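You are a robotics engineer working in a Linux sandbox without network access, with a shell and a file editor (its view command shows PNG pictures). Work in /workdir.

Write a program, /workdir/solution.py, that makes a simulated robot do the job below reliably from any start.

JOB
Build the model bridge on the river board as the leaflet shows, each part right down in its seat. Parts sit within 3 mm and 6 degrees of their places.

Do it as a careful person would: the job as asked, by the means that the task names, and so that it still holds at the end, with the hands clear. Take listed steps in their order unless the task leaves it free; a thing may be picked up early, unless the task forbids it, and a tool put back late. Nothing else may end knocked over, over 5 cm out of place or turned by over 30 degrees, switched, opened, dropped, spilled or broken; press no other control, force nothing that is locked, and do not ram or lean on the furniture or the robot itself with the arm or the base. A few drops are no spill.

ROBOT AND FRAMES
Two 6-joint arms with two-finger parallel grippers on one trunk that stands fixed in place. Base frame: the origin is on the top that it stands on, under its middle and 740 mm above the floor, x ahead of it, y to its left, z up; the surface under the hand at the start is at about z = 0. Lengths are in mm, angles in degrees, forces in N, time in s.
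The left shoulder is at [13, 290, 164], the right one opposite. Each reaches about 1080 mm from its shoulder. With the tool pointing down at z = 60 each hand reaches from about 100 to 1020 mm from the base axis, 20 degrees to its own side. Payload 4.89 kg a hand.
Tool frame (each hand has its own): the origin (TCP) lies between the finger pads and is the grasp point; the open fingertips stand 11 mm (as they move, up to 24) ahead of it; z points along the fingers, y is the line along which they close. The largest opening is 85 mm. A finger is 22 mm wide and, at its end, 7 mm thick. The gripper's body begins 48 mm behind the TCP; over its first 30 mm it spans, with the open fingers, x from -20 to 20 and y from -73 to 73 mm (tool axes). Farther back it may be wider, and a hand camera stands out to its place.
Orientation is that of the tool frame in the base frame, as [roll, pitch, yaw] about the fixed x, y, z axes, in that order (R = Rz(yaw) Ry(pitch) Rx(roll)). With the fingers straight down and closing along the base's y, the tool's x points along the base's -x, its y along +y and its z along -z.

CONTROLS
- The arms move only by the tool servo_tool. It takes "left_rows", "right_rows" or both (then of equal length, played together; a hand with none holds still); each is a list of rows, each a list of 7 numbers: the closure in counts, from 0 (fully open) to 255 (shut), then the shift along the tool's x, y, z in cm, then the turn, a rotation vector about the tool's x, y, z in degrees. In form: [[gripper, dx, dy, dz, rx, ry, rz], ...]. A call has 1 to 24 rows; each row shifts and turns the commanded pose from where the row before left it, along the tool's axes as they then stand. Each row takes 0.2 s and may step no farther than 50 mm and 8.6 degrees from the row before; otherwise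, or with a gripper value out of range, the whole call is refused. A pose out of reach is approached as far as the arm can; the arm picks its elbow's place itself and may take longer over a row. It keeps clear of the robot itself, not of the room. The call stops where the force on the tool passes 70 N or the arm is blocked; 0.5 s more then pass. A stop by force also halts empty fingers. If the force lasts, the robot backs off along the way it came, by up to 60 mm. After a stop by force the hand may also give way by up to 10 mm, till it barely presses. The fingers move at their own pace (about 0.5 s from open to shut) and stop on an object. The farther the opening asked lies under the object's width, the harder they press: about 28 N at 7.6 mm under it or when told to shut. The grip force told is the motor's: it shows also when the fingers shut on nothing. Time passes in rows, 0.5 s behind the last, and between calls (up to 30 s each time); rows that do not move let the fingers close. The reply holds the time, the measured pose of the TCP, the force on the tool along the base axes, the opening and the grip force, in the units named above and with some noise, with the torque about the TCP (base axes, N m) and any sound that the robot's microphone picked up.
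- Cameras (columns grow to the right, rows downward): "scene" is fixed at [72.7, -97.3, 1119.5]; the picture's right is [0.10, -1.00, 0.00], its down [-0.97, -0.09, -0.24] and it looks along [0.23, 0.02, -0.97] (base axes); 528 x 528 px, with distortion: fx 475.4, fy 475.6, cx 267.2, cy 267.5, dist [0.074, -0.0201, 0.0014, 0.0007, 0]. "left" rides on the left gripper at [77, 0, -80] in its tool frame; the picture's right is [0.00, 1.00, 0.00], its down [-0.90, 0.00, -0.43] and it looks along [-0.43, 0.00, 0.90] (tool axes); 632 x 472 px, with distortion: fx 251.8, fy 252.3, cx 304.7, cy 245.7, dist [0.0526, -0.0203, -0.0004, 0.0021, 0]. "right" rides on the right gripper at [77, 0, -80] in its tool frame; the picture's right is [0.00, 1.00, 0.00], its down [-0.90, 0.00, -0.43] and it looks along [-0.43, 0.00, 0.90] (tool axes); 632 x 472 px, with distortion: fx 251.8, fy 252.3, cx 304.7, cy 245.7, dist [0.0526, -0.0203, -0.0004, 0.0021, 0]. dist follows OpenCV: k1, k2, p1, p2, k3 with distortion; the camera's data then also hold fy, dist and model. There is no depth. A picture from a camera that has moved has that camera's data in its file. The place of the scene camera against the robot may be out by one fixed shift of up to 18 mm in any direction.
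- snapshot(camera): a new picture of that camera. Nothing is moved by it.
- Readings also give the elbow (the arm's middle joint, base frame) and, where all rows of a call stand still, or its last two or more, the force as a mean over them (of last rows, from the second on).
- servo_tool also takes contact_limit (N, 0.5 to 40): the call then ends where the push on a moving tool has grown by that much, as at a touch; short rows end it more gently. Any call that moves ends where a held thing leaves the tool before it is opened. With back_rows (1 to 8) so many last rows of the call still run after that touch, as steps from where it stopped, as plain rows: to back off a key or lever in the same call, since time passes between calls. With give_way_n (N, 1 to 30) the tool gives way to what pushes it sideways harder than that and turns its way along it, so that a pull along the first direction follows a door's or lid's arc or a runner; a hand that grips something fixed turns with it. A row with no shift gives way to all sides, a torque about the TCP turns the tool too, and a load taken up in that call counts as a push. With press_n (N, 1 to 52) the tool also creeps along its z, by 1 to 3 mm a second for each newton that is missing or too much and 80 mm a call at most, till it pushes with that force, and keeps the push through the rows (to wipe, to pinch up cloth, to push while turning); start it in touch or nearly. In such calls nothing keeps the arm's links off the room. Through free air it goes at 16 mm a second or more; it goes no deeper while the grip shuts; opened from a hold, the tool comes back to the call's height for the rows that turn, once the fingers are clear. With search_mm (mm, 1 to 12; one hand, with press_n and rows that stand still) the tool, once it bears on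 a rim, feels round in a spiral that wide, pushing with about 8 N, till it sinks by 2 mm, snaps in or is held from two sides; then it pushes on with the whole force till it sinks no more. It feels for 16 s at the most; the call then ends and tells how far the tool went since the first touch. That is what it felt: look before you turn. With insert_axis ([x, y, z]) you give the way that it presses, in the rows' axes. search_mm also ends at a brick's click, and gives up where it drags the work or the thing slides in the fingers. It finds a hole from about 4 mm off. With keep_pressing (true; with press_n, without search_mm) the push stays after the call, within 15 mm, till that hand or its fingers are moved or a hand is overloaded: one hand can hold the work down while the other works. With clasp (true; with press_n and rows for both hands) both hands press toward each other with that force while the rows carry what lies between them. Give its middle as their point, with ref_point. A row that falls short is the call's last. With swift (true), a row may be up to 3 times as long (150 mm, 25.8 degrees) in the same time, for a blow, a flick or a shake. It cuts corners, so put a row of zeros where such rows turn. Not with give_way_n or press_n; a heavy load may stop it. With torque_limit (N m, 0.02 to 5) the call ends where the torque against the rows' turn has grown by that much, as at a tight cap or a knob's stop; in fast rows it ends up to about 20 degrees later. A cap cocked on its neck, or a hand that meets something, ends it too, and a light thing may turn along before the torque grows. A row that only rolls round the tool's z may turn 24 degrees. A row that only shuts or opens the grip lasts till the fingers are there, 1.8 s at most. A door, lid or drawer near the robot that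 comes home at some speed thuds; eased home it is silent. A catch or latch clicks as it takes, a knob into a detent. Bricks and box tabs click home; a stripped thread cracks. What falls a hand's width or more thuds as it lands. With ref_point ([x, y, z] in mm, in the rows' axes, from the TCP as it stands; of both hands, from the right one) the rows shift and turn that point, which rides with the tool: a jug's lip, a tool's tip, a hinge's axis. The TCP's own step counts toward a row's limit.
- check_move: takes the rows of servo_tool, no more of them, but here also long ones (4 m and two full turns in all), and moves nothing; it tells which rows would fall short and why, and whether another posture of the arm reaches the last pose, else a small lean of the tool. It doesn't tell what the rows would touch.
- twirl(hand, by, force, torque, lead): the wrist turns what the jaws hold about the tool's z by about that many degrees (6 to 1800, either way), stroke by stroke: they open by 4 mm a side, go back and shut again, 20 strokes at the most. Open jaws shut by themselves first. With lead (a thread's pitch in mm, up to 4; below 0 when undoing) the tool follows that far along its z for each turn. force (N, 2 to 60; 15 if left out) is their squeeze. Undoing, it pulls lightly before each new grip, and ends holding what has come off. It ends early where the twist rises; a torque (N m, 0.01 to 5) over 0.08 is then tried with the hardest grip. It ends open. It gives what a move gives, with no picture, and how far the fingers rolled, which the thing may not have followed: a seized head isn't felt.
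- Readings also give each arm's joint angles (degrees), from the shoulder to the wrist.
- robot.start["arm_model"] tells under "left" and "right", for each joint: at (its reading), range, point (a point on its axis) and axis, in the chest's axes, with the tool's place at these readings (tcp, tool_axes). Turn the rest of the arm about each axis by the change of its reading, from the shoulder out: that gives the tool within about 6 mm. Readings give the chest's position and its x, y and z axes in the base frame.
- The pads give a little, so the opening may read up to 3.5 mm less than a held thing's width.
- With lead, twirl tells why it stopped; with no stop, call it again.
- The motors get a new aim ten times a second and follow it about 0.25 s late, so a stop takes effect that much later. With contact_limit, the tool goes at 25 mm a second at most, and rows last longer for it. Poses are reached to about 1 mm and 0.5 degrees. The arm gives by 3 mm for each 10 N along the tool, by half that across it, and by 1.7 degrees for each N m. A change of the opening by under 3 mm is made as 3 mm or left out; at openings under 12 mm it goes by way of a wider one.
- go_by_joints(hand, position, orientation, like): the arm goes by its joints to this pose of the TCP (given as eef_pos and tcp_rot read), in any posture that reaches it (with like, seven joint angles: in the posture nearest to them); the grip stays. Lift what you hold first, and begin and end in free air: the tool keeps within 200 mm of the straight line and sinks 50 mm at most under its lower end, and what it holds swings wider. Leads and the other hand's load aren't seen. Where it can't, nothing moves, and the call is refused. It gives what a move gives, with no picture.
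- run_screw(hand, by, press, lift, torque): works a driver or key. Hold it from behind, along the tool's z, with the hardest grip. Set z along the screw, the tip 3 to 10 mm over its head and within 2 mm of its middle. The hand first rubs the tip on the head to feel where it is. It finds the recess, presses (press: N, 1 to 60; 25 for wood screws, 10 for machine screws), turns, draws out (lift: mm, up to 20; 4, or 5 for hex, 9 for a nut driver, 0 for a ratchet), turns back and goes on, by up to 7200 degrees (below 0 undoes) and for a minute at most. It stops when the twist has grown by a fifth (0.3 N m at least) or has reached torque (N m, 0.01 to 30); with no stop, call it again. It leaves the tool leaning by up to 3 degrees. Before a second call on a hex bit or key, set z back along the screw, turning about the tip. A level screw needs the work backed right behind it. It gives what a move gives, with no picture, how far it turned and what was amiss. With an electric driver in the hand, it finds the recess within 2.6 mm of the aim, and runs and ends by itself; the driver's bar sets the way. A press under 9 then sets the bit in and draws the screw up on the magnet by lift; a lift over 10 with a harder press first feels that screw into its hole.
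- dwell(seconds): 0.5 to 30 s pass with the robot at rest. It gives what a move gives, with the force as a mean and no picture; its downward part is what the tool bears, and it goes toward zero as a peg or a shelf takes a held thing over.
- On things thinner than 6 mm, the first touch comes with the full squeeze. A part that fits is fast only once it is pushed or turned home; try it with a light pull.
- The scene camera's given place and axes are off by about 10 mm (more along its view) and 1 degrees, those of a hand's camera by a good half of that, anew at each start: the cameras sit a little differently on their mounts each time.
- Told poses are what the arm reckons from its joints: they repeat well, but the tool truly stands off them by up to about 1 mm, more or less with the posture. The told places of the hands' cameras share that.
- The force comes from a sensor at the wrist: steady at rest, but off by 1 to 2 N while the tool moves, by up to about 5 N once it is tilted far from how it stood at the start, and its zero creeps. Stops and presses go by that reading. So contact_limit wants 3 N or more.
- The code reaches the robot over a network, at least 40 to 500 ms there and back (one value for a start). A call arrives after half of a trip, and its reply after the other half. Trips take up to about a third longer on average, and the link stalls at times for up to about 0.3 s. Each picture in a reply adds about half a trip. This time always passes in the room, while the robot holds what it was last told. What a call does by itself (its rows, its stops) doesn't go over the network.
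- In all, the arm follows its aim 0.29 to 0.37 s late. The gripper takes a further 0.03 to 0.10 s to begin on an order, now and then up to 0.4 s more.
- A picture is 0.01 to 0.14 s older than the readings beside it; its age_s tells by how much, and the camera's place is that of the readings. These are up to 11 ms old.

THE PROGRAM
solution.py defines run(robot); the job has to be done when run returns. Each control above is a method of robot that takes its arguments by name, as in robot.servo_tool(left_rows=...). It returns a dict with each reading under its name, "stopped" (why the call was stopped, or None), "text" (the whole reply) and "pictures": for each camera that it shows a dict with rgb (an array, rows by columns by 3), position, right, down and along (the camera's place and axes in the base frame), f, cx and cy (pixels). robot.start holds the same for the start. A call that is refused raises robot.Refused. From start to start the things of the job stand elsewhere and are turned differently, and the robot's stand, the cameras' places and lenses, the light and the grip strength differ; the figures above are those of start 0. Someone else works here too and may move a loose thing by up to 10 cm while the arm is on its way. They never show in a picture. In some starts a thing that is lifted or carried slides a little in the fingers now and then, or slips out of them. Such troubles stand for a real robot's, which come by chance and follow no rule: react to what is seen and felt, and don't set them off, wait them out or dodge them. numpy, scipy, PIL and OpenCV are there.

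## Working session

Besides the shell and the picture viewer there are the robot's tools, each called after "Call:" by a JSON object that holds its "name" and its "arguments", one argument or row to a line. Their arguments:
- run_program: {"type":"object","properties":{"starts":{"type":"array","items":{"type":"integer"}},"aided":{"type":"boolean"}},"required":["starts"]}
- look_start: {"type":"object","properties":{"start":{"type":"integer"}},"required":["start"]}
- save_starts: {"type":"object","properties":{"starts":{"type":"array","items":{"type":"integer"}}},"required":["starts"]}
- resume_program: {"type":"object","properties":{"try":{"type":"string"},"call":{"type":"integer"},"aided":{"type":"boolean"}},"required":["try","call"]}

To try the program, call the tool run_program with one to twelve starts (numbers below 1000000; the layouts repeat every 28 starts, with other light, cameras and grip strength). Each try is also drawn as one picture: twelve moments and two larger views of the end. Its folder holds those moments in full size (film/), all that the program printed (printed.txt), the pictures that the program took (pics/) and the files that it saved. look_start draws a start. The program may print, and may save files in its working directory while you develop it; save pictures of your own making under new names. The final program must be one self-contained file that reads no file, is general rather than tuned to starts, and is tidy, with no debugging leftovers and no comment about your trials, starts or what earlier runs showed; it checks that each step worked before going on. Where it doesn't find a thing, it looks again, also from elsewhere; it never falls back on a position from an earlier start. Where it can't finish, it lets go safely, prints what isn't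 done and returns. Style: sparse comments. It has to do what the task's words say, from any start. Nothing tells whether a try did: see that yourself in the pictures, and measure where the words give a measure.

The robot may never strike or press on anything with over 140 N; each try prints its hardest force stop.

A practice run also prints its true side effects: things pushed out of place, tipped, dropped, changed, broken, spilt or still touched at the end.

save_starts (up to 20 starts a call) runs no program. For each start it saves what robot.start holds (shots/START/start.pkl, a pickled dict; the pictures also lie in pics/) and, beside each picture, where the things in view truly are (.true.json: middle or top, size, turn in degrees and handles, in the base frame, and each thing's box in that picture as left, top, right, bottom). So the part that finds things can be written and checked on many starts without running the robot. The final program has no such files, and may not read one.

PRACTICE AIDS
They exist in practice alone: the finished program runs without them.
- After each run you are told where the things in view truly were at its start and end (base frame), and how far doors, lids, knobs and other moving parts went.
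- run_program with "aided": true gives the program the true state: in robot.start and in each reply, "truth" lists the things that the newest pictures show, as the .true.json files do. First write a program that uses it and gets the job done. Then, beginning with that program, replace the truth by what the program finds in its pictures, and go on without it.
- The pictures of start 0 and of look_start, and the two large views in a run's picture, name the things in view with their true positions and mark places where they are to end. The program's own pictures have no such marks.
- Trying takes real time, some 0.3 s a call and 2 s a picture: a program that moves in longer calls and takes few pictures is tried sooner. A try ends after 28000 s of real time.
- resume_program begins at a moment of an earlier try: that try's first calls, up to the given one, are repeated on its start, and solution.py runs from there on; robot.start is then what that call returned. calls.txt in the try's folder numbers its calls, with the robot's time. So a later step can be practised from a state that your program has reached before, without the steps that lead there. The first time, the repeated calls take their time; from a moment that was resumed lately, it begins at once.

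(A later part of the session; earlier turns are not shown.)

```bash
cd /workdir && ls && wc -l src/*.py src_v1/*.py && cat src/a_geom.py src/b_arm.py
```

```text
an3.py
an4.py
an5.py
an_reach.py
an_reach2.py
col1.py
col2.py
dev.py
devtail.py
ed.py
ev.py
geo1.py
geo2.py
geo3.py
load.py
mk.py
mont.py
pics
replay.py
rp.py
runs
shots
solution.py
src
src_v1
st.py
start0
t0.py
t1.py
t2.py
t3.py
t4.py
t5.py
t6.py
t7.py
t8.py
t9.py
t_a.py
t_mot.py
t_proto.py
t_reach.py
t_surv.py
v
vdev.py
x1.npy
   152 src/a_geom.py
   172 src/b_arm.py
   140 src/c_kit.py
   406 src/d_vision.py
   187 src/e_motion.py
    82 src/f_grips.py
   271 src/g_room.py
   277 src/h_job.py
   120 src_v1/a_geom.py
   156 src_v1/b_arm.py
   129 src_v1/c_kit.py
   364 src_v1/d_vision.py
   149 src_v1/e_motion.py
    41 src_v1/f_plan.py
   271 src_v1/g_room.py
   277 src_v1/h_job.py
  3194 total
"""Builds the model bridge: finds the parts with the hand cameras and seats them in the leaflet's order."""
import bisect
import contextlib
import copy
import functools
import itertools

import cv2
import numpy as np
from scipy import ndimage
from scipy.optimize import least_squares
from scipy.spatial import ConvexHull
from scipy.spatial.transform import Rotation

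HANDS = ("left", "right")
OTHER = {"left": "right", "right": "left"}
UP = np.array([0.0, 0.0, 1.0])
FINGERS_DOWN = np.diag([-1.0, 1.0, -1.0, 1.0])


# ---------------------------------------------------------------- poses

def pose(x=0.0, y=0.0, z=0.0, yaw=0.0, pitch=0.0, roll=0.0):
    T = np.eye(4)
    T[:3, :3] = Rotation.from_euler("xyz", [roll, pitch, yaw], degrees=True).as_matrix()
    T[:3, 3] = x, y, z
    return T


def tool(x, y, z, yaw=0.0, tilt=0.0):
    """Fingers down, the camera behind the heading yaw; tilt leans the hand about its closing line."""
    return pose(x, y, z, yaw) @ FINGERS_DOWN @ pose(pitch=tilt)


def twist(v):
    """Pose from a shift (mm) and a rotation vector (degrees)."""
    T = np.eye(4)
    T[:3, :3] = cv2.Rodrigues(np.radians(np.asarray(v[3:6], float)))[0]
    T[:3, 3] = v[:3]
    return T


def twists(shifts, spins):
    T = np.tile(np.eye(4), (len(shifts), 1, 1))
    T[:, :3, :3], T[:, :3, 3] = Rotation.from_rotvec(spins, degrees=True).as_matrix(), shifts
    return T


def untwist(T):
    return np.r_[T[:3, 3], Rotation.from_matrix(T[:3, :3]).as_rotvec(degrees=True)]


def inv(T):
    out = np.eye(4)
    out[:3, :3] = T[:3, :3].T
    out[:3, 3] = -T[:3, :3].T @ T[:3, 3]
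    return out


def apply(T, points):
    return np.asarray(points) @ T[:3, :3].T + T[:3, 3]


def shifted(T, by):
    out = T.copy()
    out[:3, 3] += by
    return out


def raised(T, dz):
    return shifted(T, dz * UP)


def backed(T, distance):
    """A tool's pose, drawn back the steepest way that its pads allow."""
    closing = T[..., :3, 1]
    out = np.array(T)
    out[..., :3, 3] += distance * unit(UP - closing * closing[..., 2:])
    return out


def turned(T, spin, about):
    """A pose turned by a rotation vector about a point, both in the base frame."""
    return pose(*about) @ twist(np.r_[0, 0, 0, spin]) @ pose(*-about) @ T


def swing(a, b):
    """The least turn that takes one direction to another."""
    return unit(np.cross(a, b)) * np.degrees(np.arccos(np.clip(a @ b, -1, 1)))


def heading(T):
    return np.degrees(np.arctan2(T[1, 0], T[0, 0]))


def lean(T):
    return np.degrees(np.arccos(np.clip(T[2, 2], -1, 1)))


def wrap(angle, period=360.0):
    return (angle + period / 2) % period - period / 2


def unit(v):
    return v / np.maximum(np.linalg.norm(v, axis=-1, keepdims=True), 1e-9)


def dot(a, b):
    return np.einsum("...i,...i->...", a, b)


def by_axis(axis, along, across, about, tip):
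    """Figures for the shifts and turns of a frame, by whether its axes lie along this direction or across it."""
    on = np.abs(axis) > 0.7
    return np.r_[np.where(on, along, across), np.where(on, about, tip)]


def box_points(xs, ys, zs):
    return np.array(list(itertools.product(xs, ys, zs)), float)


class Solid:
    """Convex hull of some points, in one colour; a round one shows no creases."""

    def __init__(self, points, colour="any", round_=False):
        hull = ConvexHull(points)
        self.points = np.asarray(points, float)[hull.vertices]
        self.planes = np.unique(hull.equations.round(4) + 0.0, axis=0)
        self.colour, self.round = colour, round_

    def edges(self):
        on = np.abs(self.points @ self.planes[:, :3].T + self.planes[:, 3]) < 0.04
        return [(self.points[i], self.points[j]) for i, j in itertools.combinations(range(len(on)), 2)
                if (on[i] & on[j]).sum() >= 2]

    def moved(self, T):
        out = copy.copy(self)
        out.points = apply(T, self.points)
        normals = self.planes[:, :3] @ T[:3, :3].T
        out.planes = np.c_[normals, self.planes[:, 3] - normals @ T[:3, 3]]
        return out

    def distance(self, points):
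        return (points @ self.planes[:, :3].T + self.planes[:, 3]).max(-1)

    def meet(self, eye, rays):
        """How far along each ray from the eye the solid begins (inf: never), and at which face."""
        rate = rays @ self.planes[:, :3].T
        t = -(self.planes[:, :3] @ eye + self.planes[:, 3]) / np.where(np.abs(rate) < 1e-9, 1e-9, rate)
        entering = np.where(rate < -1e-9, t, -np.inf)
        near, far = entering.max(1), np.where(rate < -1e-9, np.inf, t).min(1)
        return np.where((near < far) & (far > 0), near, np.inf), entering.argmax(1)
# ---------------------------------------------------------------- the robot's own shape

SHOULDER = {"left": np.array([60.0, 420.0, 164.0]), "right": np.array([60.0, -420.0, 164.0])}
SIDE = {"left": -1.0, "right": 1.0}
UPPER, FOREARM, WRIST_OFFSET, WRIST_LINK, TOOL_LENGTH = 425.0, 392.0, 134.0, 100.0, 242.0
LINK_RADII = np.array([64, 60, 50, 55, 38, 40, 40, 40, 40, 24, 20], float)
LINK_PAIRS = [(i, j) for i in (0, 1, 2) for j in range(5, 11)] + [(4, j) for j in range(7, 11)]
MAST = (np.array([[0, 0, 0], [-105, 0, 110], [-5, 0, 110]], float),
        np.array([[0, 0, 20], [55, 0, 110], [-190, 0, 950]], float), np.array([52.0, 27.0, 22.0]))


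def segment_gap(a0, a1, b0, b1):
    u, v, w = a1 - a0, b1 - b0, a0 - b0
    a, b, c, d, e = dot(u, u) + 1e-9, dot(u, v), dot(v, v) + 1e-9, dot(u, w), dot(v, w)
    s = np.clip((b * e - c * d) / np.maximum(a * c - b * b, 1e-9), 0, 1)
    t = np.clip((b * s + e) / c, 0, 1)
    s = np.clip((b * t - d) / a, 0, 1)
    return np.linalg.norm(w + s[..., None] * u - t[..., None] * v, axis=-1)


class Posture:
    """Elbow-up inverse kinematics for a batch of tool poses, with the links and the load as capsules."""

    def __init__(self, hand, poses, load=None):
        T = np.asarray(poses).reshape(-1, 4, 4)
        base, side = SHOULDER[hand], SIDE[hand]
        tx, ty, tz, tcp = (T[:, :3, i] for i in range(4))
        wrist = tcp - TOOL_LENGTH * tz
        d = wrist - base
        span = np.hypot(d[:, 0], d[:, 1])
        pan = np.arctan2(d[:, 1], d[:, 0]) - side * np.arcsin(np.clip(WRIST_OFFSET / span, 0, 1))
        out = np.c_[np.cos(pan), np.sin(pan), 0 * pan]
        left = np.cross(UP, out)
        aside = side * left
        link = unit(np.cross(tz, left))
        knuckle = wrist - WRIST_LINK * link - WRIST_OFFSET * aside
        r, h = dot(knuckle - base, out), knuckle[:, 2] - base[2]
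        bend = np.arccos(np.clip((r * r + h * h - UPPER ** 2 - FOREARM ** 2) / (2 * UPPER * FOREARM), -1, 1))
        lift = np.arctan2(r, h) - np.arctan2(FOREARM * np.sin(bend), UPPER + FOREARM * np.cos(bend))
        upper = np.sin(lift)[:, None] * out + np.cos(lift)[:, None] * UP
        elbow = base + UPPER * upper
        self.pan, self.lift, self.bend = np.degrees([pan, lift, bend])
        self.roll = np.degrees(np.arctan2(dot(np.cross(link, tx), tz), -dot(link, tx)))
        self.within = ((span > WRIST_OFFSET + 25) & (np.abs(self.pan) < 165) & (self.lift > -90) & (self.lift < 108)
                       & (self.bend > 9) & (self.bend < 162) & (np.abs(self.roll) < 171))
        ends = [(base * [1, 1, 0] + 0 * d, base + 20 * UP + 0 * d),
                (base + 38 * aside, base + 158 * aside),
                (base + 138 * aside, base + 138 * aside + 400 * upper),
                (elbow + 27 * aside, elbow + 147 * aside),
                (elbow + 7 * aside, knuckle + 7 * aside),
                (knuckle - 13 * aside, knuckle + 127 * aside),
                (wrist - 110 * link, wrist + 10 * link),
                (wrist - 20 * tz, wrist + 60 * tz),
                (wrist + 60 * tz, tcp - 85 * tz),
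                (tcp - 35 * tz - 48 * ty, tcp - 35 * tz + 48 * ty),
                (tcp - 100 * tz + 40 * tx, tcp - 92 * tz + 82 * tx)]
        self.radii = LINK_RADII
        if load:
            spine = np.where(load.shape.size == load.shape.size.max(), load.shape.size / 2 - 10, 0)
            ends.append([tcp + T[:, :3, :3] @ apply(load.T, load.shape.middle + s * spine) for s in (1, -1)])
            self.radii = np.r_[LINK_RADII, np.median(load.shape.size) / 2 - 10]
        self.a, self.b = (np.stack(e, 1) for e in zip(*ends))

    def gaps_to(self, a, b, radii):
        gaps = segment_gap(self.a[:, :, None], self.b[:, :, None], a, b) - self.radii[:, None] - radii
        return gaps.min((1, 2))

    def slack(self):
        """For each pose, the room to spare before the arm would refuse it for its joints, itself or the mast."""
        i, j = np.array(LINK_PAIRS).T
        own = segment_gap(self.a[:, i], self.b[:, i], self.a[:, j], self.b[:, j]) - LINK_RADII[i] - LINK_RADII[j]
        own = (own - np.where(j == 10, 22, 38)).min(1)
        return np.where(self.within, np.minimum(own, self.gaps_to(*MAST) - 16), -99.0)

    def slack_to(self, other):
        return self.gaps_to(other.a[:, None], other.b[:, None], other.radii) - 42


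def fingertip(gap):
    return float(np.interp(gap, [0, 18, 32, 45, 65, 85], [24.1, 24.2, 23.4, 21.8, 17.4, 10.9]))


def gripper_pieces(gap):
    """Corner points of the two fingers, their linkages and the palm, in the tool frame."""
    tip, half, pieces = fingertip(gap), gap / 2, []
    for s in (1, -1):
        pieces.append(np.r_[box_points((-11, 11), (s * half, s * (half + 7)), (tip, tip - 38)),
                            box_points((-8, 8), (s * (half + 13),), (tip - 20, tip - 38))])
        pieces.append(np.r_[box_points((-13.5, 13.5), (s * (half + 1), s * (half + 19)), (tip - 38, tip - 50)),
                            box_points((-13.5, 13.5), (s * (0.6 * half + 47),), (0.6 * tip - 55, 0.6 * tip - 72)),
                            box_points((-19.5, 19.5), (s * half, s * (half + 14)), (tip - 50,)),
                            box_points((-19.5, 19.5), (s * 6, s * 30), (-75, -82))])
    pieces.append(np.r_[box_points((-20, 20), (-36, 36), (-62, -140)), box_points((-37, 37), (-18, 18), (-64, -140))])
    return pieces


def surface_points(corners, step):
    points = []
    for a, b, c in corners[ConvexHull(corners).simplices]:
        n = int(max(np.linalg.norm(b - a), np.linalg.norm(c - a), np.linalg.norm(c - b)) / step * 1.5) + 1
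        points += [a + (b - a) * i / n + (c - a) * j / n for i in range(n + 1) for j in range(n + 1 - i)]
    points = np.array(points)
    return np.r_[corners, points[np.unique(np.round(points / step), axis=0, return_index=True)[1]]]


@functools.cache
def hand_cloud(gap):
    pieces = gripper_pieces(gap) + [box_points((58, 98), (-24, 24), (-70, -112)), box_points((30, 70), (-12, 12), (-92, -125))]
    return np.vstack([surface_points(p, 4.0 if i in (0, 2) else 8.0) for i, p in enumerate(pieces)])


def clearance(poses, cloud, solids):
    """Least distance between the cloud, carried through the poses, and the solids."""
    poses = np.asarray(poses).reshape(-1, 4, 4)
    points = (cloud @ poses[:, :3, :3].transpose(0, 2, 1) + poses[:, None, :3, 3])
    low, high, least = points.min(1), points.max(1), 40.0
    for solid in solids:
        near = ((low < solid.points.max(0) + least) & (high > solid.points.min(0) - least)).all(1)
        if near.any():
            least = min(least, solid.distance(points[near].reshape(-1, 3)).min())
    return least


def link_clearance(posture, solids):
    """Least distance of the arm's links from the solids; the shoulder, whose place is sure, may come 10 mm closer."""
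    t = np.linspace(0, 1, 9)[:, None, None, None]
    points, radii = posture.a[:, 1:9] * (1 - t) + posture.b[:, 1:9] * t, LINK_RADII[1:9] - 10 * (np.arange(1, 9) == 1)
    return min((solid.distance(points) - radii).min() for solid in solids)


def between(A, B, step=30.0, turn=8.0):
    """Poses on the straight way from A (left out) to B."""
    spin = untwist(inv(A) @ B)[3:]
    shift = B[:3, 3] - A[:3, 3]
    n = max(1, int(np.ceil(max(np.linalg.norm(shift) / step, np.linalg.norm(spin) / turn))))
    return [shifted(A @ twist(np.r_[0, 0, 0, spin * i / n]), shift * i / n) for i in range(1, n + 1)]


def sweep(hand, A, B, arc):
    """Poses from A (left out) to B, straight or round the shoulder, turning the way that the wrist allows."""
    ends = Posture(hand, [A, B])
    yaws, leans = [], []
    for T, guess in zip((A, B), ends.pan + ends.roll):
        spin = swing(-UP, T[:3, 2])
        yaws.append(guess + wrap(heading(twist(np.r_[0, 0, 0, -spin]) @ T @ FINGERS_DOWN) - guess))
        leans.append(spin @ pose(yaw=yaws[-1])[:3, :3])

    def places(t):
        line = A[:3, 3] * (1 - t) + B[:3, 3] * t
        a, b = (complex(*(T[:2, 3] - SHOULDER[hand][:2])) for T in (A, B))
        z = (abs(a) * (1 - t) + abs(b) * t) * np.exp(1j * (np.angle(a) * (1 - t) + np.angle(b) * t))
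        return np.c_[SHOULDER[hand][:2] + np.c_[z.real, z.imag], line[:, 2]] if arc else line

    length = np.linalg.norm(np.diff(places(np.linspace(0, 1, 20)[:, None]), axis=0), axis=1).sum()
    turn = np.hypot(yaws[1] - yaws[0], np.linalg.norm(leans[1] - leans[0]))
    t = np.linspace(0, 1, int(max(length / 44, turn / 8)) + 2)[1:, None]
    headings = twists(places(t), UP * (yaws[0] * (1 - t) + yaws[1] * t))
    return list(headings @ twists(0 * t * UP, leans[0] * (1 - t) + leans[1] * t) @ FINGERS_DOWN)


def detours(hand, A, B, load, slack):
    """Ways from A to B by two stops drawn at random, for tight corners; the shortest first."""
    def free(a, b):
        return Posture(hand, sweep(hand, a, b, False), load).slack().min() > slack

    rng, line = np.random.default_rng(0), np.array([A] + sweep(hand, A, B, False))
    stops = line[rng.integers(len(line), size=400)] @ twists(np.zeros((400, 3)), rng.normal(0, [14, 14, 30], (400, 3)))
    stops[:, :3, 3] += np.c_[rng.normal(0, 70, (400, 2)), rng.exponential(50, 400)]
    stops = stops[Posture(hand, stops, load).slack() > 4][:160]
    ways = [[A, a, b, B] for a, b in itertools.product([T for T in stops if free(A, T)], [T for T in stops if free(T, B)])]
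    ways.sort(key=lambda way: np.linalg.norm(np.diff(way, axis=0)[:, :3] * [100, 100, 100, 1], axis=(1, 2)).sum())
    return (way for way in ways[:400] if free(way[1], way[2]))
```

```bash
cd /workdir && cat src/c_kit.py
```

```text
# ---------------------------------------------------------------- the kit

def block(xs, ys, zs, colour):
    return Solid(box_points(xs, ys, zs), colour)


def plate(outline, half, colour):
    """An outline in the x-z plane, with a thickness along y."""
    return Solid([(x, y, z) for x, z in outline for y in (-half, half)], colour)


def patch(xs, ys, z, colour, layer=1):
    """Colour printed on a level face."""
    return block(xs, ys, (z - 0.3, z + 0.02 * layer), colour)


def disc(radius, z, sides=12):
    angles = np.arange(sides) * 2 * np.pi / sides
    return np.c_[radius * np.cos(angles), radius * np.sin(angles), np.full(sides, z)]


class Shape:
    """A kind of thing: its solids as seen, its bodies as bumped into, and samples along its edges."""

    def __init__(self, name, solids, bodies=None, period=180, samples=None):
        self.name, self.solids, self.period, self.members = name, solids, period, [(self, np.eye(4))]
        self.hull = Solid(np.vstack([s.points for s in solids]))
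        self.bodies = bodies or [self.hull]
        self.size = np.ptp(self.hull.points, axis=0)
        self.middle = (self.hull.points.max(0) + self.hull.points.min(0)) / 2
        self.points, self.tangents, self.weights = samples or edge_samples(solids, np.clip(self.size.max() / 45, 1.5, 6.0))

    def cloud(self):
        return np.vstack([surface_points(s.points, 6.0) for s in self.bodies])

    def lowest(self, T):
        return apply(T, self.hull.points)[:, 2].min()

    def laid(self, T, level, about=None):
        """The nearest pose in which it lies square on this level."""
        axis = T[:3, np.abs(T[2, :3]).argmax()]
        T = turned(T, swing(axis * np.sign(axis[2]), UP), apply(T, self.middle) if about is None else about)
        return raised(T, level - self.lowest(T))


def moved(solids, T):
    return [s.moved(T) for s in solids]


def joined(name, members, period=360):
    """One shape out of several (shape, pose) pairs."""
    samples = zip(*((apply(T, s.points), s.tangents @ T[:3, :3].T, s.weights) for s, T in members))
    shape = Shape(name, [b for s, T in members for b in moved(s.solids, T)], [b for s, T in members for b in moved(s.bodies, T)],
                  period, [np.concatenate(column) for column in samples])
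    shape.members = members
    return shape


def edge_samples(solids, step):
    """Points, directions and weights along the edges; of two that run close together the upper, later one counts."""
    samples, taken = [], np.zeros((0, 2, 3))
    for solid in (s for s in reversed(solids) if s.colour != "any"):
        for a, b in sorted(solid.edges(), key=lambda ends: -ends[0][2] - ends[1][2]):
            length = np.linalg.norm(b - a)
            if length > 2.2:
                n, inset = max(3, int(length / step)), min(1.5 / length, 0.3)
                points = a + (b - a) * np.linspace(inset, 1 - inset, n)[:, None]
                beside = taken[np.abs(unit(taken[:, 1] - taken[:, 0]) @ (b - a)) > 0.99 * length]
                gaps = segment_gap(points[:, None], points[:, None], beside[:, 0], beside[:, 1])
                samples += [(p, (b - a) / length, (6 / n) ** 0.5) for p in points[(gaps > 1.15).all(1)]]
                taken = np.r_[taken, [(a, b)]]
    return map(np.array, zip(*samples))


def board_shape():
    outline = [(sx * x, sy * y) for x, y in ((225, 47), (222.7, 52.7), (217, 55)) for sx in (1, -1) for sy in (1, -1)]
    solids = [Solid([(x, y, z) for x, y in outline for z in zs], colour)
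              for zs, colour in (((0, 19.9), "wood"), ((19.7, 20), "green"))]
    solids.append(patch((-55, 55), (-55.01, 55.01), 20, "blue"))
    for s in (1, -1):
        solids += [patch((s * 54, s * 71), (-55.02, 55.02), 20, "any", 2),
                   patch((s * 75.7, s * 100.3), (-28.3, 28.3), 20, "wood"),
                   patch((s * 104.6, s * 215.2), (-22.3, 22.3), 20, "wood")]
    return Shape("board", solids)


def pier_shape():
    body = Solid(np.r_[box_points((-11.95, 11.95), (-27.9, 27.9), (1, 33.9)), box_points((-11, 11), (-27, 27), (0,))], "stone")
    peg = Solid(np.r_[disc(4, 33.8), disc(4, 42.5), disc(2.2, 46)], "wood", True)
    return Shape("pier", [body, peg], [body, peg])


def deck_shape():
    solids = [block((-103, 103), (-29, 29), (0, 13.9), "wood"), patch((-103.01, 103.01), (-29.01, 29.01), 14, "road", 0)]
    solids += [patch((-84.3, 84.3), (y - 3.3, y + 3.3), 14, "wood") for y in (-22, 22)]
    solids += [patch((x - 7, x + 7), (-1.2, 1.2), 14, "white") for x in range(-56, 57, 28)]
    return Shape("deck", solids)


def truss_shape():
    pieces = [[(-82.8, 0), (82.8, 0), (84, 1.2), (84, 14), (82.1, 18), (-82.1, 18), (-84, 14), (-84, 1.2)],
              [(-64.2, 55), (64.2, 55), (58.9, 66), (-58.9, 66)]]
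    for s in (1, -1):
        pieces += [[(s * x, z) for x, z in outline] for outline in (
            [(84, 14), (58.9, 66), (49.5, 66), (74.5, 14)],
            [(5.3, 65), (5.3, 70.5), (6.8, 72), (35.2, 72), (36.7, 70.5), (36.7, 65)],
            [(47.3, 65), (47.3, 70.5), (48.8, 72), (56, 72), (59.38, 65)])]
    solids = [plate(outline, 3, "red") for outline in pieces]
    return Shape("truss", solids + [plate([(-73, 18), (73, 18), (55, 55), (-55, 55)], 2.9, "any")])


def beam_shape():
    pieces = [[(-31, 7), (31, 7), (31, 20), (-31, 20)],
              [(-17.2, 0), (17.2, 0), (18.7, 1.5), (18.7, 8), (-18.7, 8), (-18.7, 1.5)]]
    pieces += [[(s * x, z) for x, z in ((26.8, 0), (31, 0), (31, 8), (25.3, 8), (25.3, 1.5))] for s in (1, -1)]
    return Shape("beam", [plate(outline, 5, "yellow").moved(pose(yaw=90)) for outline in pieces])


def ramp_shape():
    slope = pose(z=28, pitch=-np.degrees(np.arctan2(40, 110)))
    solids = [plate([(-55, 0), (55, 0), (55, 48), (-55, 8)], 22, "wood"), patch((-57.5, 57.5), (-21, 21), 0, "road").moved(slope)]
    solids += [patch((x - 7, x + 7), (-1.2, 1.2), 0, "white", 2).moved(slope) for x in (-42, -14, 14, 42)]
    return Shape("ramp", solids, period=360)


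BOARD, PIER, DECK, TRUSS, BEAM, RAMP = board_shape(), pier_shape(), deck_shape(), truss_shape(), beam_shape(), ramp_shape()
HOLDER = Shape("holder", [block((-55, 55), (-38, 38), (0, 26), "wood")])
RACK = joined("rack", [(HOLDER, pose()), (TRUSS, pose(0, 22, 12)), (TRUSS, pose(0, -22, 12))], 180)
HALF_RACK = joined("rack", RACK.members[:2])
TABLE = block((-2000, 2000), (-2000, 2000), (-100, 0), "any")
LEAFLET = Shape("leaflet", [plate([(-96, 0), (-94, 0), (58, 264), (56, 265)], 210, "paper"), block((-94, 96), (-210, 210), (0, 1), "paper")],
                [plate([(-98, 0), (97, 0), (70, 267), (54, 267)], 212, "any")], 360)

# The leaflet's steps: the part, the depth of its fit, and its seats in the board's frame.
STEPS = [(PIER, 6, [pose(x, 0, 14) for x in (88, -88)]),
         (DECK, 12, [pose(0, 0, 48)]),
         (TRUSS, 9, [pose(0, y, 53) for y in (22, -22)]),
         (BEAM, 13, [pose(x, 0, 112) for x in (0, 42, -42)]),
         (RAMP, 6, [pose(160, 0, 14, 180), pose(-160, 0, 14)])]
```

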